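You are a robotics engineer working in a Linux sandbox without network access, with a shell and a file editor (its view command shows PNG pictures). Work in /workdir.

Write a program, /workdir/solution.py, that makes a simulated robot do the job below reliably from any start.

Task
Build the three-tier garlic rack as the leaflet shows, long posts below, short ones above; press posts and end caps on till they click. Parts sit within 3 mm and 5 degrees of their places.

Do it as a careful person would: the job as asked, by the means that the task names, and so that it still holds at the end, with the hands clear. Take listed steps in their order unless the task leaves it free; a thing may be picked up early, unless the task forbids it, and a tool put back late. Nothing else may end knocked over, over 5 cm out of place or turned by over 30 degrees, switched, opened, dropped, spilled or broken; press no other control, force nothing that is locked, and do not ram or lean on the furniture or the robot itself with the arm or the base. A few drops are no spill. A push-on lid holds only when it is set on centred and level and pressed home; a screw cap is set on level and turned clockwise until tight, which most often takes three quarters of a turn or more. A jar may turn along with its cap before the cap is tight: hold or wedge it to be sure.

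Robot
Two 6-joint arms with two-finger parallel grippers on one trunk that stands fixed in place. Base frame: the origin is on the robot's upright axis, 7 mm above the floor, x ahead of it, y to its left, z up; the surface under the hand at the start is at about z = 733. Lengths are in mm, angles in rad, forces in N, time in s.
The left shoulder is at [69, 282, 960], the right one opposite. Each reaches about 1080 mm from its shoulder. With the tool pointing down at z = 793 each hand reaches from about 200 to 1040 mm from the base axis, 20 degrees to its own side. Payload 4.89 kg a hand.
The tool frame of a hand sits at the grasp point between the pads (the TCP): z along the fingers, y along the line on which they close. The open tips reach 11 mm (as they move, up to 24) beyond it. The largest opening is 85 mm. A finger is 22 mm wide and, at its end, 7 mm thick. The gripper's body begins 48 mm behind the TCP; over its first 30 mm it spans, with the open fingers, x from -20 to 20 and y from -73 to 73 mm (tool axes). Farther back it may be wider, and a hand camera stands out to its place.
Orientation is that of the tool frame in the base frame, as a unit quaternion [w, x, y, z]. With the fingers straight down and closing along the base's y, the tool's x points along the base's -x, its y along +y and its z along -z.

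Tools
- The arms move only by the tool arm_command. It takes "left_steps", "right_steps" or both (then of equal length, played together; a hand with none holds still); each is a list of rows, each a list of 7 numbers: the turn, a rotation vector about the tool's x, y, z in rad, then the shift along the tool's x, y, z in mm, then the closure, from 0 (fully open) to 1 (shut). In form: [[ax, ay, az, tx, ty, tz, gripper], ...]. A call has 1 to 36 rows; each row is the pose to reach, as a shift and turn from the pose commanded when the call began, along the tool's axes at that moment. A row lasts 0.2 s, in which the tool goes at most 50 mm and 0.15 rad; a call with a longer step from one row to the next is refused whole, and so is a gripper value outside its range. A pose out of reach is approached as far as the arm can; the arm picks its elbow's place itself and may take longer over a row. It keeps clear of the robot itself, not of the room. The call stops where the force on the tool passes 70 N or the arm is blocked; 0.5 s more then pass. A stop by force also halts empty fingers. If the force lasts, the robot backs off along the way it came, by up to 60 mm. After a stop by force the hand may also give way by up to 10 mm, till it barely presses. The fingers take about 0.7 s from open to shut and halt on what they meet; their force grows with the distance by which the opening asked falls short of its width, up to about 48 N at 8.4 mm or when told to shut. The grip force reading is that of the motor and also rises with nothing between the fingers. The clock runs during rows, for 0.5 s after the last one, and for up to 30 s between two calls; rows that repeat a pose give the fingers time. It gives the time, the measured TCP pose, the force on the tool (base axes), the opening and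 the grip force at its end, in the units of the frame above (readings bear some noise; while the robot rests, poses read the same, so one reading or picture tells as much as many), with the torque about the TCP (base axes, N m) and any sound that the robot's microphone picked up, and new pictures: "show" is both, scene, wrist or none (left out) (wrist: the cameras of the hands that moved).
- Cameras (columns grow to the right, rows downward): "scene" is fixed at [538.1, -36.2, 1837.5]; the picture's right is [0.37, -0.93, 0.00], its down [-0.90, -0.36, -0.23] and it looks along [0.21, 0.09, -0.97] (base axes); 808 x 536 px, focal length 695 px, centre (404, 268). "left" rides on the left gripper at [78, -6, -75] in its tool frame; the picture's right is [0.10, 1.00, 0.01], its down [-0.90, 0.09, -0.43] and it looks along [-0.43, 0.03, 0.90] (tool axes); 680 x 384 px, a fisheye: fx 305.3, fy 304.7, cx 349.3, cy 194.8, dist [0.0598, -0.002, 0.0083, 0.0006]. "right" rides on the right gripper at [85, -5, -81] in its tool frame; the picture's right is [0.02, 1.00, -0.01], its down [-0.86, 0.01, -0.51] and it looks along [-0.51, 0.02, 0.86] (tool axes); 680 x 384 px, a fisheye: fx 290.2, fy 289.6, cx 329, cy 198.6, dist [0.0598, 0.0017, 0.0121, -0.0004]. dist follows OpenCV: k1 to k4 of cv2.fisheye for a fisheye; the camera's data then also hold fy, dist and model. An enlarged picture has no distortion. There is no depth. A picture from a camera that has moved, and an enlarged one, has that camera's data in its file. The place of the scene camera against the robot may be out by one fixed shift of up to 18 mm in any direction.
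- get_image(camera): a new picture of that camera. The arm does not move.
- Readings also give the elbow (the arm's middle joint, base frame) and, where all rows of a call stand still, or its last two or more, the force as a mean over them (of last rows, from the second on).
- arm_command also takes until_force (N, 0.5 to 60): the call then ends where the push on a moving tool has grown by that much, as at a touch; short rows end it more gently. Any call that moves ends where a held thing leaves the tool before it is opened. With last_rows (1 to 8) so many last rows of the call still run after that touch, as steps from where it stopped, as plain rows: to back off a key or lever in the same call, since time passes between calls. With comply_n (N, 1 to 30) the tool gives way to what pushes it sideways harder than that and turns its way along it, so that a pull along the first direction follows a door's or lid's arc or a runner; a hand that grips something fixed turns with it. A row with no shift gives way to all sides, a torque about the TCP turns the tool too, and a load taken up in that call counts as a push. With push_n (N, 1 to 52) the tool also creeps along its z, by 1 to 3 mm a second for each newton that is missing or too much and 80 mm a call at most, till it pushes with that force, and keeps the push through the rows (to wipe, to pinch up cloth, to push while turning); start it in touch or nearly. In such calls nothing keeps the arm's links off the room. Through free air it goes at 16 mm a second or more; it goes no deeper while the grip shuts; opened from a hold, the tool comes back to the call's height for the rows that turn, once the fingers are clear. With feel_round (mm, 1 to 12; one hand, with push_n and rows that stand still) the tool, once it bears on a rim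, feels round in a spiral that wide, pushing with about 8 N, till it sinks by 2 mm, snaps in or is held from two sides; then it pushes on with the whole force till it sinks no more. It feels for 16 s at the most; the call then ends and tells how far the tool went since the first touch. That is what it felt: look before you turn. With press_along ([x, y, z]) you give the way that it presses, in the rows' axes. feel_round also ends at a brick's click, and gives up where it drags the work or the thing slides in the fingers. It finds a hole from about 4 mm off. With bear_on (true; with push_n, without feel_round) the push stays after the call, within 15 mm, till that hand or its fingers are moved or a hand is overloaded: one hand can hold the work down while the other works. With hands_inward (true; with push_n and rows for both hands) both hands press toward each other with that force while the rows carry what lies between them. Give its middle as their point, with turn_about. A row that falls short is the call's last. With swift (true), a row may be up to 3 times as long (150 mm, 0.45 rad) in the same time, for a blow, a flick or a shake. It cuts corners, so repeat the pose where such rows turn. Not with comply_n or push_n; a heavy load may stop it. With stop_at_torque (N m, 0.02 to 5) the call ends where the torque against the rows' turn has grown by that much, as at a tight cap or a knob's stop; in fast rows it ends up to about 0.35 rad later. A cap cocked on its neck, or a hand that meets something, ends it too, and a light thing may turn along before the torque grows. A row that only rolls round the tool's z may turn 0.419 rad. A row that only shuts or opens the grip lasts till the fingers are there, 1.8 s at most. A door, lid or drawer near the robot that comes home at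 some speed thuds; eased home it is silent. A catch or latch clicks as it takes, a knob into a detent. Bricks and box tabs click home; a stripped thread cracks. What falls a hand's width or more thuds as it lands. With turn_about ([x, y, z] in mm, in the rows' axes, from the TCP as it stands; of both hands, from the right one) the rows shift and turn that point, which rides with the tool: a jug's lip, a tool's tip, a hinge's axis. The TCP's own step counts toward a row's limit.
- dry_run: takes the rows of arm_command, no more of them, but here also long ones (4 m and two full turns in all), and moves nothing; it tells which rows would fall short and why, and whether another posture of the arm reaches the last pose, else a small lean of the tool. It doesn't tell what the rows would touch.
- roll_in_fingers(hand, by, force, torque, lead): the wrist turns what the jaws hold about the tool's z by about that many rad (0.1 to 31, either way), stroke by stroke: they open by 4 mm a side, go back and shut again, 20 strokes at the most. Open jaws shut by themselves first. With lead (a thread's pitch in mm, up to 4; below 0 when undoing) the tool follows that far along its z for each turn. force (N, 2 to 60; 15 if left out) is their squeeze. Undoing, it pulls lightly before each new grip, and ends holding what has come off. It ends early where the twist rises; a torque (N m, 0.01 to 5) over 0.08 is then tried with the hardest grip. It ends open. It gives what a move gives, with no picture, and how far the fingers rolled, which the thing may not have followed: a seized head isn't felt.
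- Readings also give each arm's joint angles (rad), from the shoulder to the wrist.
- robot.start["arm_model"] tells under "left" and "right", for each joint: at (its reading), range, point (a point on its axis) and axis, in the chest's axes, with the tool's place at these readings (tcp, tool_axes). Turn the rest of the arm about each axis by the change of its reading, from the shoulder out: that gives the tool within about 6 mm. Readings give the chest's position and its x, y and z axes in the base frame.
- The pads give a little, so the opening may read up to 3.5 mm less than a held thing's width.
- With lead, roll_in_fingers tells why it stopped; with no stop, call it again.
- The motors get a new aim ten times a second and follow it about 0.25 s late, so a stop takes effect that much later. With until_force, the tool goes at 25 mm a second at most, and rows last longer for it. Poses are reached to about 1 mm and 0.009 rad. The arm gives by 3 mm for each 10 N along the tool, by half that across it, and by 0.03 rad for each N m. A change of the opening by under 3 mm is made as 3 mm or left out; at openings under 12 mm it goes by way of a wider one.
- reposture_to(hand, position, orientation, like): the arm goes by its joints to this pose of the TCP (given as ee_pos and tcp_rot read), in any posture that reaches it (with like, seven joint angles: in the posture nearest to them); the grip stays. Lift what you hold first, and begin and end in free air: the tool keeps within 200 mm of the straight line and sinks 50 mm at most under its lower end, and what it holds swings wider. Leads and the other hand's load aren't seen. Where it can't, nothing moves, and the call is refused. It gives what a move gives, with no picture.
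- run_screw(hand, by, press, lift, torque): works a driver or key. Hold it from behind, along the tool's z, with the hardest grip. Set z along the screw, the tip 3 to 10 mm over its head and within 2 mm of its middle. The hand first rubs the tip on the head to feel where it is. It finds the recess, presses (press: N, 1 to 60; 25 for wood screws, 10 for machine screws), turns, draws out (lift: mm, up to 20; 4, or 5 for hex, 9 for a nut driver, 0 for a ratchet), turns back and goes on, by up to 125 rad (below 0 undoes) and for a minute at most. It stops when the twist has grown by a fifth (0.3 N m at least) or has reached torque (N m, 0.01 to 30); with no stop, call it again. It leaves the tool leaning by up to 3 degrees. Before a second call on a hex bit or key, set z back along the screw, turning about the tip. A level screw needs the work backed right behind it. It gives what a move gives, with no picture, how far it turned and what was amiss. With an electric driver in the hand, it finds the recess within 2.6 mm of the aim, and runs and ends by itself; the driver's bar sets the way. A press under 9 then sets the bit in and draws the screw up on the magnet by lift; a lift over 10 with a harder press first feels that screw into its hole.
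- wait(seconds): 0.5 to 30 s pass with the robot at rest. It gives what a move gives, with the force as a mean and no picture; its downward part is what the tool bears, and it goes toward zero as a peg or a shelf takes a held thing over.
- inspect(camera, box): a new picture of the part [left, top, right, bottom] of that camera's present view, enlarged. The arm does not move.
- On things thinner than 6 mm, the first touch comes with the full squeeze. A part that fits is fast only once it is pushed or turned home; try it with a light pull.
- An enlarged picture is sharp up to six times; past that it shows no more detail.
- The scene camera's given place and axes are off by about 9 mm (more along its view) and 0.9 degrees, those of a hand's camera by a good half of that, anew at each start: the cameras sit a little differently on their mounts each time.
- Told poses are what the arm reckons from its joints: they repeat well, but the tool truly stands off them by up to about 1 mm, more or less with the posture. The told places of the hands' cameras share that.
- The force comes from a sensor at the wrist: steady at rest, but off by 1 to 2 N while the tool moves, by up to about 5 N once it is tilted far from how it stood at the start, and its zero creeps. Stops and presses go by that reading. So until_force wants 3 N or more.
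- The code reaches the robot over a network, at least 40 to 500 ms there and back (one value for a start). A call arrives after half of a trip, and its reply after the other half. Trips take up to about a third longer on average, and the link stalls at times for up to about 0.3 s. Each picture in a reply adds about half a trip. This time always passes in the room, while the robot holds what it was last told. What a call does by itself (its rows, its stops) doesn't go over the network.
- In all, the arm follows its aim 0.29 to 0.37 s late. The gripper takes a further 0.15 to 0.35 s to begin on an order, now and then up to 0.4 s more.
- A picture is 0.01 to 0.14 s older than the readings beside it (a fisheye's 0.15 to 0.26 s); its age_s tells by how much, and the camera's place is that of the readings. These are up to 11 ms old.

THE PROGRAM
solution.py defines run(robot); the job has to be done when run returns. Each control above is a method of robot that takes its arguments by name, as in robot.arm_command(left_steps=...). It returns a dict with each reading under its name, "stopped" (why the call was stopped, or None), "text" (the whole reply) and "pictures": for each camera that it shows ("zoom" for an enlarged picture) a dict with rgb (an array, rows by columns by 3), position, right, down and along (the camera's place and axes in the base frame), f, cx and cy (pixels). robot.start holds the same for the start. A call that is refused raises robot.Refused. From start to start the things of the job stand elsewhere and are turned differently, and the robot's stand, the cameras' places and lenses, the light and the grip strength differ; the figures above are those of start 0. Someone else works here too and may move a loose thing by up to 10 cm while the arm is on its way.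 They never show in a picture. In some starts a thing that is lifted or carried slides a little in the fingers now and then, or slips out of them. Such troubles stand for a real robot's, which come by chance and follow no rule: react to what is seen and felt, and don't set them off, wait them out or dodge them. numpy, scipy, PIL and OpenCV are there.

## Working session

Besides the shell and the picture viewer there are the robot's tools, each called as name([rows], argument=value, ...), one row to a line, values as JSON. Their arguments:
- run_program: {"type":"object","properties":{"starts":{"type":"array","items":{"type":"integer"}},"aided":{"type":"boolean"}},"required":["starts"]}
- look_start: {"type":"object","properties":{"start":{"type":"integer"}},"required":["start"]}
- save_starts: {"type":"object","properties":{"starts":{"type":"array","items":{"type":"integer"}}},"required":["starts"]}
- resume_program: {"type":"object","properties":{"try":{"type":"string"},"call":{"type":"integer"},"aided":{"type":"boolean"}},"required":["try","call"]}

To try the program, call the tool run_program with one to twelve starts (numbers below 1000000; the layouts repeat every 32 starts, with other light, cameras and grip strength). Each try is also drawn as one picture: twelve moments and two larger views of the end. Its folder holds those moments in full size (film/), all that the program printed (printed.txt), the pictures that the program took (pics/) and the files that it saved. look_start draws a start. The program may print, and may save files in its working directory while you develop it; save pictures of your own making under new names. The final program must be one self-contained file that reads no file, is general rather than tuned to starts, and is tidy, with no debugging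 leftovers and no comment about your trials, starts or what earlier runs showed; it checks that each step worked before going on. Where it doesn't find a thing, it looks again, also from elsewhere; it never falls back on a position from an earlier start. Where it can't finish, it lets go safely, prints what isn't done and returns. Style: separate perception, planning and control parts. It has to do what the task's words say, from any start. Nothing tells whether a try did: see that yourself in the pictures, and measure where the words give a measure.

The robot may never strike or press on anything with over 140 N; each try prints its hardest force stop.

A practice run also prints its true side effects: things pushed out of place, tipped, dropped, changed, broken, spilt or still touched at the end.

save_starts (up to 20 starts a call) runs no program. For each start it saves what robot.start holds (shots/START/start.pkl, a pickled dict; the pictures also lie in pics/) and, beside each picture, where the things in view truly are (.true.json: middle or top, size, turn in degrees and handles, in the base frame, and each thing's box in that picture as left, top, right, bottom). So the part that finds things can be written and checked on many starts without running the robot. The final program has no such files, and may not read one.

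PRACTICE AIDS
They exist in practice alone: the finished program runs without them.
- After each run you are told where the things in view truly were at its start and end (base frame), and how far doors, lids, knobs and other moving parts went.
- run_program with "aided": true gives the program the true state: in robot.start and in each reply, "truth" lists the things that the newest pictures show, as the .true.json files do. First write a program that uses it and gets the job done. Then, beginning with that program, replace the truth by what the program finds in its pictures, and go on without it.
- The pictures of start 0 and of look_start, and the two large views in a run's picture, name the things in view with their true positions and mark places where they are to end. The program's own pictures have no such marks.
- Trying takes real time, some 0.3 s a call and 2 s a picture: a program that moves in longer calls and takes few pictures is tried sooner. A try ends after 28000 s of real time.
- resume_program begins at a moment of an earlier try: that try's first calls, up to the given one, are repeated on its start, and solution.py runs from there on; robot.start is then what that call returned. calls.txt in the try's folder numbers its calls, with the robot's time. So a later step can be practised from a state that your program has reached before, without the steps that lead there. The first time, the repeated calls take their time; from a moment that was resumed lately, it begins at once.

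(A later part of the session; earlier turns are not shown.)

```bash
cd /workdir && cat src/d_world.py src/f_control.py
```

```text
# ======================================================================================
# Perception: keeping track of the world
# ======================================================================================

TABLE_GUESS = 738.0  # only where the fit of the table's height begins
KIT = {**{f"{colour} basket": 1 for colour in COLOURS}, **dict.fromkeys(PARTS, 4), "leaflet": 1}


def calibrate(things, views, corrections, searches, others=()):
    """Fits things on the table together with its height, their scale and the cameras' mounts."""
    adjustment = Adjustment(things, views, ON_TABLE, others, calibrate=True)
    for search_mm in searches:
        adjustment.run(search_mm)
    for camera in {view.camera for view in views}:
        corrections[camera] = corrections[camera] + adjustment.change(camera)


def refit(thing, views, world, least_support=0.5):
    """Moves a thing to where the views show it, close to where it was; False if they don't."""
    others = [other for other in world.things if other is not thing]
    centres, radii = thing.balls()
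    on_table = abs((centres[:, 2] - radii).min() - world.ground) < 3 and not 0.01 < abs(thing.axis[2]) < 0.9999
    best, best_support = None, least_support
    for search_mm, shaded in ((2, False), (9, False), (2, True)):
        seen = thing.copy(shaded=shaded and thing.kind in PARTS)
        Adjustment([seen], views, ON_TABLE if on_table else FREE, others).run(search_mm)
        borne, shown = support(seen, views, others)
        if borne > best_support + 0.25 * shaded and shown > 0.25:
            best, best_support = seen, borne
        if best_support > 0.75:
            break
    if best:
        thing.pose = best.pose
    return best is not None


def recognise_cap(cap, view, world):
    """Gives a cap the posture that a close view bears out best; from afar, its postures look much alike."""
    others = [other for other in world.things if other is not cap]
    best, best_support = cap, support(cap.copy(shaded=True), [view], others)[0] + 0.1
    level = cap.middle[2] - (cap.radius if cap.lying else cap.length / 2)
    for rival in cap_postures(cap.middle, level, cap.scale) if best_support < 0.92 else ():
        Adjustment([rival], [view], ON_TABLE, others).run(7)
        borne, shown = support(rival.copy(shaded=True), [view], others)
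        if borne > max(best_support, 0.8) and shown > 0.5:
            best, best_support = rival, borne
    cap.pose = best.pose


def is_gone(thing, view, others):
    """Whether the view shows the place of a thing well, and nothing there."""
    outline = Outline(thing, view, others)
    return len(outline) > max(0.7 * outline.possible, 12) and outline.best_shift(3)[1] < 0.15


def slid_guesses(held, tool, view):
    """The likeliest poses to which a thing may have slid and turned between the pads."""
    steps = np.arange(-20, 21) * 0.6
    shifts = np.array([[x, 0, z] for x in steps for z in steps]) @ tool[:3, :3].T
    pads, guesses = shifted(tool, 12 * tool[:3, 2]), []
    for angle in np.arange(-12, 13) * min(1.5 / held.reach, 0.05):
        guess = held.copy(pads @ pose_of([0, 0, 0], turn([0, angle, 0])) @ np.linalg.inv(pads), shaded=True)
        outline = Outline(guess, view)
        if len(outline) >= 12:
            scores = outline.matches(view.project(outline.points + shifts[:, None]), 0.4 * outline.zoom)
            guess.position += shifts[np.argmax(scores)]
            guesses.append((scores.max(), guess))
    return [guess for _, guess in sorted(guesses, key=lambda pair: -pair[0])[:5]]


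def sight_held(held, tool, view):
    """Updates the pose of a held thing. It is taken to have slid only where the view clearly shows that."""
    best = held.copy(shaded=True)
    Adjustment([best], [view], NUDGED).run(0)
    best_support, whole = support(best, [view])
    if best_support < 0.9:
        best_support = max(best_support + 0.12, 0.65)
        for guess in slid_guesses(held, tool, view):
            Adjustment([guess], [view], SLID, axes=tool[:3, :3]).run(0)
            borne, shown = support(guess, [view])
            borne -= np.linalg.norm(guess.position - held.position) / 300 + 0.6 * angle_between(guess.axis, held.axis)
            if borne > best_support and shown > 0.7 * whole:
                best, best_support = guess, borne
    held.pose = best.pose


def sight_rack(world, views, held=()):
    """Updates the rack's place. Returns the small tilt with which these views see it besides, or None."""
    top = world.rack.top()
    others = [thing for thing in [*world.things, *held] if thing not in top]
    if support(top[0], views, top + others)[1] < 0.13:
        return np.eye(4)
    best, best_support = None, 0.6
    for search_mm in (0, 8):
        seen = [place.copy(shaded=place.kind in PARTS) for place in top]
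        if search_mm:
            Adjustment(seen, views, ON_TABLE, others, rigid=True).run(search_mm)
        for fine_mm in (2, 0):
            Adjustment(seen, views, NUDGED, others, rigid=True).run(fine_mm)
        borne, shown = np.transpose([support(member, views, seen + others) for member in seen])
        shown[0] *= 4
        if shown.sum() > 0.5 and borne @ shown > best_support * shown.sum():
            best, best_support = seen[0], borne @ shown / shown.sum()
        if best_support > 0.85:
            break
    if best is None:
        return None
    world.rack.follow(top[0], best)
    return best.pose @ np.linalg.inv(top[0].pose)


def missing(world):
    """How many of each of the kit's things are unaccounted for."""
    counts = {name: count - sum(thing.name == name for thing in world.things) for name, count in KIT.items()}
    return {name: count for name, count in counts.items() if count > 0}


def find_rack(world, views):
    """Finds what stands of the rack, wherever on the table it is now; returns whether the views show it."""
    if not (world.rack and world.rack.built) or sight_rack(world, views) is not None:
        return True
    top = world.rack.top()[0]
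    seen = find_basket(views, top.colour, [top.position[2]], world.scale, [world.leaflet])
    if seen:
        world.rack.follow(top, seen)
    return seen is not None


def take_stock(world, views):
    """Confirms the loose things and searches for missing ones: on the table, in the baskets and on the rack."""
    world.loose = [thing for thing in world.loose
                   if refit(thing, views, world, 0.38) or support(thing, views, world.things)[1] < 0.25]
    seats = world.rack.open_places() if world.rack else []
    for colour in COLOURS:
        if f"{colour} basket" in missing(world):
            heights = [world.ground, *(seat.position[2] for seat in seats if seat.colour == colour)]
            basket = find_basket(views, colour, heights, world.scale, world.things)
            world.loose += [basket] if basket else []
    for seat in seats:
        part = seat.copy()
        if seat.name in missing(world) and refit(part, views, world, 0.65):
            world.loose.append(part)
    levels = [(world.ground, WORK_AREA)]
    levels += [(thing.position[2] + FLOOR_TOP * world.scale, thing.position[:2] + [[-110], [110]])
               for thing in world.things if thing.kind == "basket"]
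    for level, area in levels:
        wanted = {name: count for name, count in missing(world).items() if name in PARTS}
        if wanted:
            world.loose += find_parts(views, level, world.scale, wanted, world.things, area)


def rough_world(view):
    """The large things as one view shows them, good enough for the hands to keep clear of them."""
    baskets = first_baskets([view], TABLE_GUESS)
    return World(TABLE_GUESS + 20, 1.0, baskets, *(read_leaflet(view, TABLE_GUESS, baskets) or ()))


def first_world(views, corrections):
    """The world as the first views show it, or None if a basket or the leaflet can't be made out."""
    baskets = first_baskets(views, TABLE_GUESS)
    if len(baskets) < len(COLOURS):
        return None
    scale = np.median([basket.scale for basket in baskets])
    for basket in baskets:
        basket.scale = scale
    calibrate(baskets, views, corrections, (55, 5))
    readings = (read_leaflet(view, baskets[0].position[2], baskets) for view in views)
    reading = next((reading for reading in readings if reading), None)
    if not reading or min(support(basket, views, baskets)[0] for basket in baskets) < 0.7:
        return None
    world = World(baskets[0].position[2], baskets[0].scale, baskets, *reading)
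    take_stock(world, views)
    resting = [thing for thing in world.loose if thing.upright and abs(thing.position[2] - world.ground) < 1]
    calibrate(resting, views, corrections, (0,), world.things)
    world.ground, world.scale = resting[0].position[2], resting[0].scale
    world.outline = ConvexHull(np.vstack([thing.balls()[0][:, :2] for thing in world.loose])).equations
    return world


# ======================================================================================
# Control: one arm
# ======================================================================================

FULL_OPENING = 85.0
ROW_SHIFT, ROW_TURN = 47.0, 0.14
TOUCH = 6.0
PRESSES = (20.0, 32.0, 43.0, 53.0, 60.0)
STIFFNESS = 2.1  # N for each mm that the arm is told to go on against something


class Setback(Exception):
    """A step didn't go as planned; the table has to be looked at again."""


class Arm:
    """Moves one arm, and keeps track of its pose, of what it holds and of the clicks that it makes."""

    def __init__(self, robot, side, corrections):
        self.robot, self.side, self.corrections = robot, side, corrections
        self.clicks = 0
        self._note(robot.start)
        self.opening = self._held_width = self.width
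        self.held = self.hold = None
        self.lens = robot.start["pictures"][side]
        camera = pose_of(self.lens["position"], np.column_stack([self.lens[k] for k in ("right", "down", "along")]))
        self.kinematics = Kinematics(robot.start["arm_model"][side], np.array(robot.start["chest position"]),
                                     np.linalg.inv(self.pose) @ camera)
        self.home = park_pose(self.kinematics, np.array(robot.start["pictures"]["scene"]["position"]))

    def _note(self, reply):
        w, x, y, z = reply[f"{self.side}_tcp_rot"]
        self.pose = pose_of(reply[f"{self.side}_ee_pos"], Rotation.from_quat([x, y, z, w]).as_matrix())
        self.width, self.force = reply[f"{self.side}_grip_width"], np.array(reply[f"{self.side}_force"])
        self.clicks += any(sound in str(reply.get("heard")) for sound in ("snap", "click"))

    def _send(self, poses, openings=None, **options):
        """Runs through the poses, one a row; returns why it was stopped, if it was."""
        openings = [self.opening] * len(poses) if openings is None else openings
        origin, rows, stopped = self.pose, [], None
        for count, (pose, self.opening) in enumerate(zip(poses, openings), 1):
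            step = np.linalg.inv(origin) @ pose
            rows.append([*turn_vector(step[:3, :3]), *step[:3, 3], np.clip(1 - self.opening / FULL_OPENING, 0, 1)])
            if count == len(poses) or len(rows) == 36 or np.linalg.norm(rows[-1][:3]) > 2.7:
                try:
                    reply = self.robot.arm_command(**{f"{self.side}_steps": np.array(rows).tolist()}, **options)
                except self.robot.Refused as refusal:
                    raise Setback(f"a move was refused ({refusal})") from refusal
                self._note(reply)
                origin, rows, stopped = pose, [], reply["stopped"]
                if stopped:
                    break
        if self.held:
            self.held.pose = self.pose @ self.hold
            if self.width < max(0.6 * self._held_width, self._held_width - 15):
                thing, self.held = self.held, None
                raise Setback(f"the {thing.name} slipped out of the fingers")
        return stopped

    def _leg(self, start, goal, bulge=(0, 0, 0)):
        """Poses that ease out of the start and into the goal, no farther apart than a row allows."""
        for count in range(1, 200):
            poses = self.kinematics.between(start, goal, (1 - np.cos(np.linspace(0, np.pi, count + 1))) / 2, bulge)
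            steps = np.linalg.inv(poses[:-1]) @ poses[1:]
            sizes = np.maximum(np.linalg.norm(steps[:, :3, 3], axis=1) / ROW_SHIFT,
                               np.linalg.norm(turn_vector(steps[:, :3, :3]), axis=1) / ROW_TURN)
            if sizes.max() < 1 and sizes[-1] < 0.3:
                break
        return list(poses[1:])

    def _arrive(self, poses, openings=None):
        stopped = self._send(poses, openings)
        if not stopped and 3 < np.linalg.norm(self.offset(poses[-1])) < 25:
            stopped = self._send(self._leg(self.pose, poses[-1]) + poses[-1:])
        if stopped or np.linalg.norm(self.offset(poses[-1])) > 5:
            raise Setback(f"the {self.side} hand didn't get there ({stopped or 'out of reach'})")

    def body(self):
        """Balls, in the tool frame, of the hand and what it holds."""
        centres, radii = self.kinematics.hand_balls(self.width)
        if self.held:
            more, sizes = self.held.balls()
            return np.vstack([centres, placed(np.linalg.inv(self.pose), more)]), np.append(radii, sizes)
        return centres, radii

    def as_obstacle(self):
        return Balls(*self.kinematics.balls(self.pose, *self.body()))

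    def offset(self, pose):
        """Where the tool is, from where it would be in this pose."""
        return self.pose[:3, 3] - pose[:3, 3]

    def above(self, pose):
        return self.offset(pose)[2]

    def travel(self, goal, obstacles, ground, opening=None):
        """Goes up, across and down to the goal; the fingers take the new opening once they are up."""
        route = find_route(self.kinematics, self.pose, goal, self.body(), obstacles, ground)
        if route is None:
            raise Setback(f"there is no clear way for the {self.side} hand")
        up, across, down = (self._leg(*leg) for leg in route)
        rest = across + down + [goal] * 2
        self._arrive(up + rest, [self.opening] * len(up) + [opening or self.opening] * len(rest))

    def go(self, goal):
        """A short, straight move."""
        self._arrive([*self._leg(self.pose, goal), goal])

    def feel_to(self, goal):
        """Moves slowly toward the goal till it is there or touches something; returns whether it touched."""
        count = int(np.clip(np.linalg.norm(self.offset(goal)) / 4.5, 1, 34)) + 1
        poses = self.kinematics.between(self.pose, goal, np.arange(1, count + 1) / count)
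        return bool(self._send([*poses, goal], until_force=TOUCH))

    def feel_round(self):
        """Circles what it holds on top of a peg till it sinks onto it, and eases off."""
        self._send([self.pose] * 3, push_n=2 * TOUCH, feel_round=4, press_along=(-UP @ self.pose[:3, :3]).tolist())
        self._nudge(max(self.force[2] - 2, 0) / STIFFNESS * UP)

    def _nudge(self, shift):
        return self._send([shifted(self.pose, share * shift) for share in (1 / 3, 2 / 3, 1, 1)])

    def press(self, give):
        """Presses straight down, ever harder, till something clicks or the hand has sunk this far; then eases off."""
        start, rest, clicks, total = self.pose, self.force, self.clicks, np.zeros(3)
        for force in PRESSES:
            bend = self.offset(start) - (self.force - rest) / STIFFNESS
            shift = -np.append(np.clip(bend[:2], -1.5, 1.5), (force - self.force[2]) / STIFFNESS)
            if self._nudge(shift):
                return
            total += shift
            if self.clicks > clicks or self.above(start) < -give:
                break
        self._nudge(self.above(start) * UP - total)

    def set_fingers(self, opening):
        self.held = None
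        self._send([self.pose] * 2, [opening] * 2)

    def take(self, thing, grasp, pose):
        """Shuts the fingers at about the grasp's pose; returns whether they hold something as wide as the thing."""
        self.set_fingers(0.0)
        if not max(grasp.width - 3.5, 0.6 * grasp.width) < self.width < grasp.width + 3.5:
            self.set_fingers(grasp.opening)
            return False
        miss = np.linalg.inv(self.pose) @ pose
        between_pads = pose_of(miss[:3, 3] * [1, 0, 1], turn(turn_vector(miss[:3, :3]) * [0, 1, 0]))
        thing.pose = self.pose @ between_pads @ np.linalg.inv(grasp.pose)
        self.held, self._held_width = thing, self.width
        self.note_hold()
        return True

    def note_hold(self):
        self.hold = np.linalg.inv(self.pose) @ self.held.pose

    def look(self, points):
        """An enlarged view, by the hand's camera, that takes in the points."""
        local = placed(np.linalg.inv(self.pose @ self.kinematics.camera), points)
        angle = angle_between(local, UP)[:, None]
        angle = angle * (1 + self.lens["dist"][0] * angle ** 2)
        pixels = [self.lens["cx"], self.lens["cy"]] + self.lens["f"] * angle * unit(local[:, :2])
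        rows, columns = self.lens["rgb"].shape[:2]
        low, high = np.array([0.15 * columns, 0]), np.array([0.85 * columns, rows])
        box = [*np.clip(pixels.min(0) - 10, low, high - 60), *np.clip(pixels.max(0) + 10, low + 60, high)]
        picture = self.robot.inspect(camera=self.side, box=[int(edge) for edge in box])["pictures"]["zoom"]
        fingers = Thing("fingers", self.pose[:3, 3], self.pose[:3, :3], shape=finger_shape(round(self.width), 1))
        return View(self.side, picture, self.corrections[self.side], [fingers])
```

```bash
cd /workdir && sed -n 1,330p src/e_plan.py
```

```text
# ======================================================================================
# Planning: reach, clearance, grasps and routes
# ======================================================================================

PAD_HALF, TIP_OPEN = 11.0, 11.0
TIP_GAP = 3.0  # left between the fingertips and whatever a part rests on
HEADROOM = 115.0  # a travelling hand stays this far above the table, and so above any loose thing
SIGHTING_HEIGHT = 32.0
END_ON = -0.72  # held at this angle, a part shows the hand's camera only its end
PARK = np.array([480.0, 520.0, 1080.0])
DOWNWARD = np.diag([-1.0, 1.0, -1.0])
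COMPASS = yawed(np.radians(np.arange(0, 360, 30)))[:, :, 0]


class Kinematics:
    """An arm with its elbow up, as the robot's own model describes it."""

    def __init__(self, model, chest, camera):
        points, axes = np.array(model["point"]) + chest, np.array(model["axis"])
        self.base, self.camera = points[0], camera
        self.upper, self.fore = np.linalg.norm(np.cross(points[[3, 4]] - points[[1, 3]], axes[1]), axis=1)
        self.offset = (points[5] - points[0]) @ axes[1]
        self.neck = abs((points[6] - points[5]) @ axes[5])
        self.hand = (model["tcp"] + chest - points[5]) @ model["tool_axes"][2]

    def _wrist(self, position, pointing):
        """The wrist's middle, the pitch axis, the neck's direction and the forearm's end."""
        wrist = position - self.hand * pointing
        x, y, _ = np.moveaxis(wrist - self.base, -1, 0)
        pan = np.arctan2(y, x) - np.arcsin(self.offset / np.maximum(np.hypot(x, y), 200))
        pitch = np.stack([-np.sin(pan), np.cos(pan), 0 * pan], -1)
        neck = unit(np.cross(pointing, pitch))
        return wrist, pitch, neck, wrist - self.neck * neck - self.offset * pitch

    def slack(self, position, pointing):
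        """How much farther the arm could stretch."""
        return self.upper + self.fore - np.linalg.norm(self._wrist(position, pointing)[3] - self.base, axis=-1)

    def roll(self, pose):
        neck = self._wrist(pose[..., :3, 3], pose[..., :3, 2])[2]
        return np.arctan2(np.sum(neck * pose[..., :3, 1], -1), -np.sum(neck * pose[..., :3, 0], -1))

    def strain(self, pose, limit=1.0):
        """Zero for easy poses, about one close to the limits of the arm and infinite from there on."""
        position, pointing = pose[..., :3, 3], pose[..., :3, 2]
        sideways = np.abs(np.sum(self._wrist(position, pointing)[1] * pointing, -1))
        slack = self.slack(position, pointing)
        shares = np.clip([(25 - slack) / 21, (slack - 450) / 80, (np.abs(self.roll(pose)) - 2.6) / 0.42,
                          (sideways - 0.6) / 0.28], 0, None)
        return np.where(shares.max(0) > limit, np.inf, np.sum(shares ** 2, axis=0))

    def reaches(self, pose):
        """Whether the arm gets there, if need be by using up the reserve that plans leave for corrections."""
        return np.isfinite(self.strain(pose, 1.15))

    def between(self, start, goal, shares, bulge=(0, 0, 0)):
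        """Poses on a bowed line along which the last joint turns evenly, and so stays in its range."""
        shares = shares[:, None]
        mixed = start + shares[..., None] * (goal - start)
        position, pointing = mixed[:, :3, 3] + 4 * shares * (1 - shares) * bulge, unit(mixed[:, :3, 2])
        roll = self.roll(start) + shares * (self.roll(goal) - self.roll(start))
        neck = self._wrist(position, pointing)[2]
        x = -neck * np.cos(roll) - np.cross(pointing, neck) * np.sin(roll)
        return pose_of(position, np.stack([x, np.cross(pointing, x), pointing], -1))

    def hand_balls(self, opening):
        """Centres (in the tool frame) and radii of balls that fill the gripper and its camera."""
        half, drop = opening / 2, finger_drop(opening)
        finger = [(x, half + 3.75, z + drop, 4.2) for x in (-7.5, 0, 7.5) for z in (7.5, -2, -12)]
        finger += [(x, half + 9, z + drop, 7.5) for x in (-5, 5) for z in (-12, -22)]
        finger += [(x, half + y, -36 + drop, 13.5) for x in (-7, 7) for y in (12, 22)]
        finger += [(0, 42 + half / 4, z, 23) for z in (-58, -85)]
        balls = np.array([*finger, *(np.array(finger) * [1, -1, 1, 1]), (*self.camera[:3, 3], 27), (60, 0, -112, 24),
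                          (-52, 0, -115, 30), *((0, 0, z, 46) for z in (-100, -135, -175, -215, -255))])
        return balls[:, :3], balls[:, 3]

    def balls(self, pose, centres, radii):
        """Balls given in the tool frame, joined by those of wrist and forearm, in the base frame."""
        wrist, pitch, neck, end = self._wrist(pose[..., :3, 3], pose[..., :3, 2])
        span = np.linalg.norm(end - self.base, axis=-1, keepdims=True)
        way, along = (end - self.base) / span, (span ** 2 + self.upper ** 2 - self.fore ** 2) / (2 * span)
        elbow = self.base + along * way + np.sqrt(np.maximum(self.upper ** 2 - along ** 2, 0)) * np.cross(way, pitch)
        links = [wrist - length * neck for length in (50, 115)]
        links += [end + share * self.offset * pitch for share in (-0.15, 0.25, 0.6)]
        links += [end + share * (elbow - end) for share in np.arange(1, 9) / 8]
        return np.concatenate([placed(pose, centres), np.stack(links, -2)], -2), np.append(radii, [54.0] * len(links))


def clearance(centres, radii, obstacles, most=30.0):
    """Least gap between each set of balls (..., balls, 3) and the obstacles."""
    points, radii = centres.reshape(-1, 3), np.broadcast_to(radii, centres.shape[:-1]).ravel()
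    gaps = np.full(len(points), float(most))
    for obstacle in obstacles:
        near = np.sum((points - obstacle.middle) ** 2, axis=1) < (obstacle.reach + radii + most) ** 2
        if near.any():
            gaps[near] = np.minimum(gaps[near], obstacle.distance(points[near]) - radii[near])
    return gaps.reshape(centres.shape[:-1]).min(-1)


def solids(things, ground):
    """The things as obstacles. What overhangs is filled in down to the table, so it's always safe to rise."""
    filled = list(things)
    for thing in things:
        depth = (thing.position[2] - ground) / thing.scale
        if thing.kind == "basket" and depth > 20:
            box = [-PITCH_X / 2, -PITCH_Y / 2, -depth], [PITCH_X / 2, PITCH_Y / 2, 0]
            filled.append(Thing("filling", thing.position, thing.axes, thing.scale, shape=Shape(boxes=[box])))
    return filled


def lean_cost(lean):
    """What a leaning grasp costs; one is as much as carrying a thing once more."""
    return np.abs(lean / np.radians(45)) ** 3 + 0.05 * np.abs(lean)


@dataclass
class Grasp:
    pose: np.ndarray  # of the tool, in the thing's frame
    width: float
    opening: float
    cost: float


def pinch(point, pointing, closing, depth, width, spare, cost, aside=0.0):
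    """The grasp that has a point of a thing between the pads, this deep from their tips."""
    axes = np.column_stack([np.cross(closing, pointing), closing, pointing])
    position = point - axes @ [aside, 0, TIP_OPEN + finger_drop(width) - depth]
    return Grasp(pose_of(position, axes), width, min(width + spare, 85.0), cost)


def pinch_across(part, height, angle, depth, spare, cost):
    """The grasp across a post or cap, with the fingers at this angle to its axis."""
    cost += 0.4 * np.exp(-(np.sin(angle - END_ON) / 0.25) ** 2)
    return pinch(height * UP, [np.sin(angle), 0, -np.cos(angle)], [0, 1, 0], depth, 2 * part.radius, spare, cost)


def basket_grasps(basket):
    """Pinches of a wall, with the hand leaning along it."""
    grasps = []
    for out, half, play, cost in (([0, 1, 0], PITCH_Y / 2, 35, 0.0), ([1, 0, 0], PITCH_X / 2, 18, 0.15)):
        out, along = np.array(out), np.cross(out, UP)
        for lean in np.radians(np.arange(-50, 51, 10)):
            height = FLOOR_TOP + 5 + 17 * np.cos(lean) + PAD_HALF * abs(np.sin(lean))
            grasps += [pinch(basket.scale * (half * out + shift * along) + height * UP,
                             np.sin(lean) * along - np.cos(lean) * UP, flip * out, 17, 2 * WALL_HALF * basket.scale,
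                             22, cost + abs(shift) / 150 + lean_cost(lean))
                       for shift in (-play, 0, play) for flip in (-1, 1)]
    return grasps


def lying_depth(part, angle):
    """How deep the fingers can take a part at this angle to its axis if it is to rest on its side."""
    return (part.radius - TIP_GAP - PAD_HALF * abs(np.cos(angle))) / abs(np.sin(angle))


def least_height(depth, angle):
    """How near to an end of a part the fingers can take it if it is to rest on that end."""
    return TIP_GAP + depth * abs(np.cos(angle)) + PAD_HALF * abs(np.sin(angle))


def standing_grasps(part):
    """Pinches of a post or cap that stands; if it is upside down, such that it can be laid on its side."""
    if not part.upright:
        return [pinch_across(part, 6, angle, lying_depth(part, angle), 16, 0.2)
                for angle in np.radians([-140, -130, 130, 140])]
    depth = 7.0 if part.kind == "cap" else 19.5
    return [pinch_across(part, max(least_height(depth, angle), part.body_height - 14), angle, depth, 16,
                         lean_cost(angle)) for angle in np.radians(np.arange(-70, 71, 10))]


def lying_grasps(part):
    """Pinches of a post or cap on its side. All but the full one near its top are for tight spots."""
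    grasps = []
    for angle in np.radians([*range(-140, -39, 10), *range(40, 141, 10)]):
        full, slant = lying_depth(part, angle), 0.3 * abs(np.cos(angle))
        for depth, spare, cost in ((full, 16, slant), (min(full, 2.5), 8, slant + 1.2)):
            lowest = least_height(depth, angle)
            heights = [max(lowest, part.body_height - 20)]
            heights += [0.45 * part.body_height, part.body_height - 6, lowest] if part.kind in POSTS else []
            grasps += [pinch_across(part, height, angle, depth, spare, cost + extra)
                       for height, extra in zip(heights, (0, 1.5, 2.5, 2.5))]
    return grasps


def end_grasps(part):
    """Pinches of a lying part's two ends between corners of the pads, square or a little askew."""
    grasps, depth = [], (part.radius - 1) / np.sqrt(2)
    for lean in np.radians([*range(-51, -38, 3), *range(39, 52, 3)]) if part.kind != "long post" else ():
        for skew in (0,) if part.kind == "cap" else (-0.27, -0.17, 0, 0.17, 0.27):
            point, axes = [0, np.sign(skew) * part.radius / 3, part.length / 2], turn([skew, 0, 0]) @ yawed(lean)
            grasps += [pinch(point, axes[:, 0], flip * axes[:, 2], depth, part.length, 18, 2 + 8 * skew ** 2,
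                             (depth - PAD_HALF) * flip * np.sign(lean)) for flip in (-1, 1)]
    return grasps


def grasps_of(thing):
    if thing.kind == "basket":
        return basket_grasps(thing)
    return lying_grasps(thing) + end_grasps(thing) if thing.lying else standing_grasps(thing)


def hover_pose(pose, ground):
    """The pose over a grasp from which the hand sees the thing and is clear of it."""
    return shifted(pose, np.maximum(55, ground + HEADROOM + 15 - pose[..., 2, 3:]) * UP)


def pressing_pose(part, pose):
    """With the tool turned as in the pose: where its shut fingertips touch a cap's top or a post's shoulder."""
    width, top = (0.0, CAP_HEIGHT * part.scale) if part.kind == "cap" else (2 * PEG_RADIUS, part.body_height)
    lean = -pose[2, 0]
    edge = [PAD_HALF * np.clip(lean / 0.1, -1, 1), 0, TIP_OPEN + finger_drop(width) - 6 * lean ** 12]
    return pose_of(part.position + top * UP - pose[:3, :3] @ edge, pose[:3, :3])


def grasp_options(arm, thing, grasps, obstacles, ground, failed=()):
    """For each grasp, the best tool pose among those that the thing's symmetry allows, and its cost."""
    spins = np.linspace(0, 2 * np.pi, 2 if thing.kind == "basket" else 24, endpoint=False)
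    poses = thing.pose @ pose_of([0, 0, 0], yawed(spins)) @ np.array([grasp.pose for grasp in grasps])[:, None]
    lift = max(40, ground + HEADROOM + 10 - thing.position[2])
    costs = np.maximum(arm.strain(poses), arm.strain(shifted(poses, lift * UP))) + 0.02 * np.abs(arm.roll(poses))
    costs += 3 * np.clip(poses[..., 2, 2] + 0.6, 0, None)
    for pose in failed:
        costs += 0.8 * (np.linalg.norm((poses - pose) * [2, 2, 2, 0.03], axis=(-2, -1)) < 1.5)
    reached = np.isfinite(costs)
    if obstacles and reached.any():
        hands = {opening: arm.hand_balls(opening) for opening in {grasp.opening for grasp in grasps}}
        own = np.array([hands[grasp.opening][0] for grasp in grasps])[np.nonzero(reached)[0]]
        centres, radii = arm.balls(poses[reached], own, hands[grasps[0].opening][1])
        gaps = clearance(centres, radii, obstacles, 14)
        free = (gaps > 1) & (clearance(centres, radii, [thing], 2) > 1)
        free &= np.all(centres[..., 2] - 1.2 * radii > ground + 0.5, axis=-1)
        costs[reached] += np.where(free, (1 - gaps / 14) ** 2, np.inf)
    best = np.arange(len(grasps)), costs.argmin(1)
    return poses[best], costs[best]


def find_route(arm, start, goal, body, obstacles, ground):
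    """Three legs (from, to, bulge): up, across in the clear and down. None if there are none."""
    def clear(poses, margin):
        centres, radii = arm.balls(poses, *body)
        high = np.all(centres[..., 2] - radii > ground + HEADROOM - 16 + margin, axis=-1)
        return high & (clearance(centres, radii, obstacles, margin + 1) > margin)

    def landings(end, margin, ways):
        for way in ways:
            line = shifted(end, np.outer(np.arange(0, 400, 8), way))
            passable = arm.reaches(line) | arm.reaches(shifted(line, 16 * way * [1, 1, 0]))
            if way is not UP:
                gaps = clearance(*arm.balls(line, *body), obstacles, 2)
                passable &= gaps > gaps[0] - 1
            line = line[:1 + np.cumprod(passable[1:]).sum()]
            line = line[clear(line, margin)]
            if len(line):
                break
        return line

    inward = unit((arm.base - (start[:3, 3] + goal[:3, 3]) / 2) * [1, 1, 0])
    aside = unit(np.cross(goal[:3, 3] - start[:3, 3], UP))
    bulges = [length * way + rise * UP for way in (inward, aside, -aside) for length in (0, 60, 130, 220)
              for rise in (0, 25, 70) if length or way is inward]
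    for margin, ways in ((16, [UP]), (7, [UP]), (2, [UP]), (7, [UP, *(UP + 0.2 * COMPASS), *(UP + COMPASS)])):
        ends, choices = [landings(end, margin, ways) for end in (start, goal)], {}
        for level in np.arange(ground, ground + 700, 32) if all(map(len, ends)) else ():
            up, down = (column[np.argmin(np.abs(column[:, 2, 3] - level))] for column in ends)
            span = np.linalg.norm(up[:3, 3] - down[:3, 3])
            for index, bulge in enumerate(bulges):
                choices[up[2, 3] + down[2, 3] + np.hypot(span, 2.5 * np.linalg.norm(bulge)), index] = up, down, bulge
        for _, (up, down, bulge) in sorted(choices.items(), key=lambda choice: choice[0]):
            poses = arm.between(up, down, np.linspace(0, 1, 42)[1:-1], bulge)
            if arm.reaches(poses).all() and clear(poses[2::5], margin).all() and clear(poses, margin).all():
                return [(start, up, 0 * UP), (up, down, bulge), (down, goal, 0 * UP)]
    return None


def park_pose(arm, eye):
    """A pose out of the other arm's way in which the arm hides little of the table from the eye."""
    shifts = np.array([(x, y, 0) for x in (0, -90, -180) for y in (0, -150, -300)])
    poses = pose_of((PARK + shifts) * [1, np.sign(arm.base[1]), 1], DOWNWARD)
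    table = level_grid(WORK_AREA + [[150], [-100]], TABLE_GUESS, 40).reshape(-1, 3)
    hidden = [np.isfinite(Balls(*arm.balls(pose, *arm.hand_balls(85))).first_hit(eye, table)).mean() for pose in poses]
    return poses[np.argmin(hidden + np.linalg.norm(shifts, axis=1) / 5000 + 0.05 * arm.strain(poses))]


def viewing_pose(arm, eye, aim, heading, obstacles, ground):
    """A tool pose whose camera, facing the heading, looks at the aim from as near to the eye as the arm gets."""
    inward = unit((arm.base - eye) * [1, 1, 0])
    shifts = np.array([pull * inward + rise * UP for pull in range(0, 400, 15) for rise in range(0, 250, 30)])
    along = unit(aim - eye - shifts)
    right = unit(np.cross(yawed(heading)[:, 0], along))
    poses = pose_of(eye + shifts, np.stack([right, np.cross(along, right), along], -1)) @ np.linalg.inv(arm.camera)
    centres, radii = arm.balls(poses, *arm.hand_balls(85))
    good = (arm.strain(poses) < 0.6) & (clearance(centres, radii, obstacles) > 25)
    good &= np.all(centres[..., 2] - radii > ground + HEADROOM + 20, axis=-1)
    return poses[good][np.argmin(np.linalg.norm(shifts[good], axis=1))] if good.any() else None


def sighting_pose(arm, place, goal, body, watched, obstacles):
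    """A tool pose a little above the place, and aside if need be, that shows the watched things past the held one."""
    shifts = SIGHTING_HEIGHT * UP + np.vstack([0 * UP, 45 * COMPASS, 90 * COMPASS, 135 * COMPASS, 180 * COMPASS])
    poses = pose_of(place[:3, 3] + shifts[:, None], yawed([0, -0.7, 0.7]) @ place[:3, :3]).reshape(-1, 4, 4)
    if not watched or goal.kind != "basket":
        return poses[0]
    good = np.isfinite(arm.strain(poses)) & (clearance(*arm.balls(poses, *body), obstacles) > 10)
    scores = np.full(len(poses), -np.inf)
    for i in np.flatnonzero(good):
        camera = poses[i] @ arm.camera
        blockers = [goal.copy(poses[i] @ np.linalg.inv(place)),
                    Thing("fingers", poses[i][:3, 3], poses[i][:3, :3], shape=finger_shape(4, 1))]
        shares = []
        for thing in watched:
            points = thing.to_world(thing.shape.edges(thing.to_own(camera[:3, 3]))[0])
            local = placed(np.linalg.inv(camera), points)
            seen = np.all(np.abs(local[:, :2]) < [0.95, 0.7] * local[:, 2:], axis=1)
            shares.append(np.mean(seen & np.all([b.first_hit(camera[:3, 3], points) > 1 for b in blockers], axis=0)))
        scores[i] = shares[0] + np.mean(shares[1:]) - blockers[0].gap_to(goal) / 1200 - 0.3 * arm.strain(poses[i])
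    return poses[np.argmax(scores)]


# ======================================================================================
# Planning: where to build and what to carry next
# ======================================================================================

DETOUR = 1.6  # cost of setting a thing down on the way
AWKWARD = 2.5  # from this cost on, a detour is looked for
SITE_GAP = 25.0  # kept free round the place of the bottom basket, and round whatever is set aside
ELBOW_ROOM = 60.0  # cleared besides round a thing that is hard to get at


@dataclass
```

```bash
cd /workdir && sed -n 331,570p src/e_plan.py
```

```text
class Carry:
    """One hand takes a thing and puts it where the goal is."""
    side: str
    thing: Thing
    goal: Thing
    grasp: Grasp
    pick: np.ndarray
    place: np.ndarray
    cost: float


def cost_of(carry):
    return carry.cost if carry else np.inf


class Planner:
    def __init__(self, arms, world):
        self.arms, self.world = arms, world
        self.failed = []  # tool poses that didn't work, and are avoided from then on
        self._options, self._last_side = {}, None

    def _carry(self, thing, goal, standing, standing_at_goal=None):
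        """The best way to carry a thing to a goal among the standing things, or None."""
        grasps, best = grasps_of(thing), None
        for side, arm in self.arms.items():
            ends = []
            for end, others in ((thing, standing), (goal, standing_at_goal or standing)):
                others = tuple(other for other in others if other not in (thing, goal))
                key = side, end, thing.upright, thing.lying, others
                if key not in self._options:
                    obstacles = solids(others, self.world.ground)
                    self._options[key] = grasp_options(arm, end, grasps, obstacles, self.world.ground, self.failed)
                if not np.isfinite(self._options[key][1]).any():
                    break
                ends.append(self._options[key])
            else:
                (picks, pick_costs), (places, place_costs) = ends
                costs = pick_costs + place_costs + [grasp.cost for grasp in grasps]
                i = np.argmin(costs)
                if costs[i] < cost_of(best):
                    best = Carry(side, thing, goal, grasps[i], picks[i], places[i], costs[i])
        return best

    def _reach_costs(self, things):
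        """For each thing and arm, the cost of the least lean with which the arm gets over the thing."""
        points = np.array([thing.to_world(thing.shape.high * UP) + 25 * UP for thing in things])
        points[:, 2] = np.maximum(points[:, 2], self.world.ground + HEADROOM + 60)
        leans, costs = np.radians(np.arange(0, 51, 5))[:, None, None], []
        for arm in self.arms.values():
            pointing = np.sin(leans) * unit((points - arm.base) * [1, 1, 0]) - np.cos(leans) * UP
            costs.append(np.where(arm.slack(points, pointing) > 18, lean_cost(leans[..., 0]), 20.0).min(0))
        return np.transpose(costs)

    def _near(self, solid, within, but):
        """The loose things, but one, that come this near to a solid; the nearest first."""
        gaps = {thing: clearance(*thing.balls(), [solid]) for thing in self.world.loose if thing is not but}
        return sorted((thing for thing in gaps if gaps[thing] < within), key=gaps.get)

    def _in_the_way(self, site):
        return self._near(site, SITE_GAP, self.world.basket(site.colour))

    def choose_site(self):
        """The rack, laid out where the bottom basket stands unless a place in easier reach is worth the moving."""
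        world = self.world
        baskets = [world.basket(colour) for colour in world.order]
        picks = {kind: self._reach_costs([thing for thing in world.loose if thing.kind == kind]) for kind in PARTS}

        def rough_cost(rack):
            total = 0.0
            for step in rack.steps[1::2]:
                seats = self._reach_costs(step)
                costs = np.minimum(np.maximum(picks[step[0].kind][:, None], seats).min(2), seats.min(1) + DETOUR)
                total += costs[linear_sum_assignment(costs)].sum()
            return total

        racks = [(0.0, Rack(baskets[0], world.order))]
        for spot in level_grid([[600, -200], [1000, 201]], world.ground, 25).reshape(-1, 3):
            for yaw in np.radians(np.arange(0, 180, 30)):
                site = Thing("basket", spot, yawed(yaw), world.scale, world.order[0])
                if world.inset(site.balls()[0]).min() > 15 and clearance(
                        *site.balls(), solids([*baskets[1:], world.leaflet], world.ground), 60) > 50:
                    racks.append((DETOUR + len(self._in_the_way(site)), Rack(site, world.order)))
        best, least = racks[0][1], np.inf
        for cost, rack in sorted(((cost + rough_cost(rack), rack) for cost, rack in racks), key=lambda pair: pair[0]):
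            if cost >= least:
                break
            for basket in baskets[rack is racks[0][1]:]:
                standing = [*rack.built_before(basket), *baskets[1:], world.leaflet]
                cost += min(cost_of(self._carry(basket, rack.step_of(basket)[0], standing)), 20.0)
            if cost < least:
                best, least = rack, cost
        return best

    def _later(self, thing):
        """What will stand on the table when it is this thing's turn."""
        built = self.world.rack.built_before(thing)
        used = {place.name for place in built} - {thing.name}
        return [*built, *(other for other in self.world.loose if other.name not in used), self.world.leaflet]

    def _free_places(self, thing, postures, kept_free):
        """Places on the table for a thing in the given postures: roomy, handy ones first, and well spread."""
        world = self.world
        others = solids([other for other in [*world.things, world.rack.base] if other is not thing], world.ground)
        spots = level_grid(WORK_AREA, 0, 15).reshape(-1, 3)
        spots, places = spots[world.inset(spots) > 5], []
        for posture in postures:
            centres, radii = posture.balls()
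            gaps = clearance(centres + spots[:, None], radii, [*others, *kept_free], 55)
            good = (gaps > SITE_GAP + 5) & (world.inset(centres + spots[:, None]).min(1) > 5)
            copies = [Thing(thing.kind, posture.position + spot, posture.axes, thing.scale, thing.colour)
                      for spot in spots[good]]
            if copies:
                reach = np.sort(self._reach_costs(copies), axis=1)
                costs = reach[:, 0] + 0.2 * np.minimum(reach[:, 1], 1.5) - gaps[good] / 60
                costs += np.linalg.norm((spots[good] - thing.middle)[:, :2], axis=1) / 1500
                places += [(cost, posture, copy) for cost, copy in zip(costs, copies)]
        chosen = []
        for _, posture, place in sorted(places, key=lambda entry: entry[0]):
            if all(np.linalg.norm(place.position - near.position) > 40 for same, near in chosen if same is posture):
                chosen.append((posture, place))
                if len(chosen) == 24:
                    break
        return [place for _, place in chosen]

    def _set_aside(self, thing, seats, kept_free=()):
        """A carry to a free place from which the thing can go to one of the seats, or at least be stood up."""
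        world = self.world
        later = [other for other in self._later(thing) if other is not thing]
        yaws = np.radians(np.arange(0, 180, 30)) if thing.kind == "basket" else [0.0]
        standing = [Thing(thing.kind, world.ground * UP, yawed(yaw), thing.scale) for yaw in yaws]
        choices = []
        for rank, place in enumerate(self._free_places(thing, standing, kept_free)):
            carry = self._carry(thing, place, world.things)
            if carry:
                onward = min(cost_of(self._carry(place, seat, later)) for seat in seats)
                choices.append((carry.cost + 0.02 * rank + (onward if thing.upright else min(onward, 10)), carry))
        for headings in np.radians([[135, 180, 225], [90, 0, 270]]):
            if choices or thing.upright or thing.kind == "basket":
                break
            lying = [lying_part(thing.kind, [0, 0], heading, world.ground, thing.scale) for heading in headings]
            others = [other for other in world.things if other is not thing]
            for rank, place in enumerate(self._free_places(thing, lying, kept_free)):
                carry = self._carry(thing, place, others)
                stood = Thing(thing.kind, [*place.middle[:2], world.ground], scale=thing.scale)
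                onward = carry and (self._carry(place, stood, others) or self._carry(place, seats[0], later))
                if onward:
                    choices.append((carry.cost + 0.02 * rank + onward.cost, carry))
        cost, carry = min(choices, key=lambda choice: choice[0], default=(np.inf, None))
        return (carry, cost) if np.isfinite(cost) else (None, np.inf)

    def _clear(self, things, kept_free=()):
        """A carry that sets one of the things aside, or None."""
        carries = (self._set_aside(thing, self.world.rack.step_of(thing), kept_free)[0] for thing in things)
        return next(filter(None, carries), None)

    def _look_ahead(self):
        """A carry for a part that would be hard to take once the rack has grown beside it, or None."""
        for thing in self.world.loose:
            later = cost_of(self._carry(thing, thing, self._later(thing))) if thing.kind in PARTS else 0.0
            if later > AWKWARD:
                carry, cost = self._set_aside(thing, self.world.rack.step_of(thing))
                if carry and cost - carry.cost + 1 < later:
                    return carry
        return None

    def _slides(self, thing):
        """Ways to slide the rack clear of a thing: their cost, the carry and the room that the rack sweeps."""
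        world, rack = self.world, self.world.rack
        top, (centres, radii) = rack.top()[0], rack.base.balls()
        for shift in np.vstack([30 * COMPASS, 65 * COMPASS, 110 * COMPASS]):
            moved = {place: place.copy(pose_of(shift, np.eye(3))) for place in rack.places}
            standing = [*(moved[place] for place in rack.built), world.leaflet]
            path = centres + np.linspace(0, 1, 8)[:, None, None] * shift
            gaps = clearance(path, radii, [thing])
            reach = self._reach_costs([moved[place] for place in rack.steps[-1] if place not in rack.built]).min(1)
            if (gaps.min() < min(gaps[0], 8) - 1 or reach.max() > AWKWARD or world.inset(path[-1]).min() < -25
                    or clearance(path[-1], radii, [world.leaflet]) < SITE_GAP):
                continue
            freed = self._carry(thing, thing, standing)
            carry = freed and self._carry(top, moved[top], world.things, standing + world.loose)
            if carry and np.allclose(shifted(carry.pick, shift), carry.place):
                cost = freed.cost + reach.sum() + np.linalg.norm(shift) / 100
                yield cost, carry, Balls(path[2:].reshape(-1, 3), np.tile(radii, 6))

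    def _make_room(self, thing):
        """A carry that frees a thing that no hand gets at, by taking away a neighbour or by sliding the rack."""
        world = self.world
        if self._carry(thing, thing, [*world.rack.built, world.leaflet]):
            centres, radii = thing.balls()
            room = Balls(centres, radii + ELBOW_ROOM)
            return self._clear(self._near(room, SITE_GAP, thing), [room])
        slides = list(self._slides(thing)) if world.rack.built and thing.position[2] < world.ground + 30 else []
        for _, slide, swept in sorted(slides, key=lambda way: way[0] + len(self._near(way[2], 8, thing)))[:4]:
            hindrances = self._near(swept, 8, thing)
            carry = self._clear(hindrances, [swept]) if hindrances else slide
            if carry:
                return carry
        return None

    def _to_a_seat(self, things, seats):
        """A carry that takes one of the things to a seat or on the way there; the hardest seats come first."""
        carries = [[self._carry(thing, seat, self.world.things) for seat in seats] for thing in things]
        for carry in sum(carries, []):
            if carry and carry.thing.gap_to(carry.goal) < 4 * SEATED:
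                return carry
        costs = np.array([[cost_of(carry) for carry in row] for row in carries])
        pairs = list(zip(*linear_sum_assignment(np.minimum(costs, 4.0))))
        hardness = self._reach_costs(seats).min(1)
        pairs.sort(key=lambda pair: (costs[pair] > AWKWARD, -hardness[pair[1]]
                                     - 0.1 * (getattr(carries[pair[0]][pair[1]], "side", None) == self._last_side)))
        for row, column in pairs:
            direct, detour, cost = carries[row][column], None, np.inf
            if cost_of(direct) > AWKWARD:
                detour, cost = self._set_aside(things[row], [seats[column]])
            if direct or detour:
                return detour if cost + 1 < cost_of(direct) else direct
        return None

    def next_carry(self):
        """What to do next, or None if no way is found."""
        rack, self._options = self.world.rack, {}
        seats = rack.open_places()
        things = [] if rack.built else self._in_the_way(rack.base)
        if things:
            carry = self._clear(things)
        else:
            things = [thing for thing in self.world.loose if thing.name == seats[0].name]
            carry = (rack.built and self._look_ahead()) or (things and self._to_a_seat(things, seats))
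        carry = carry or next(filter(None, map(self._make_room, things)), None)
        self._last_side = carry and carry.side
        return carry
```

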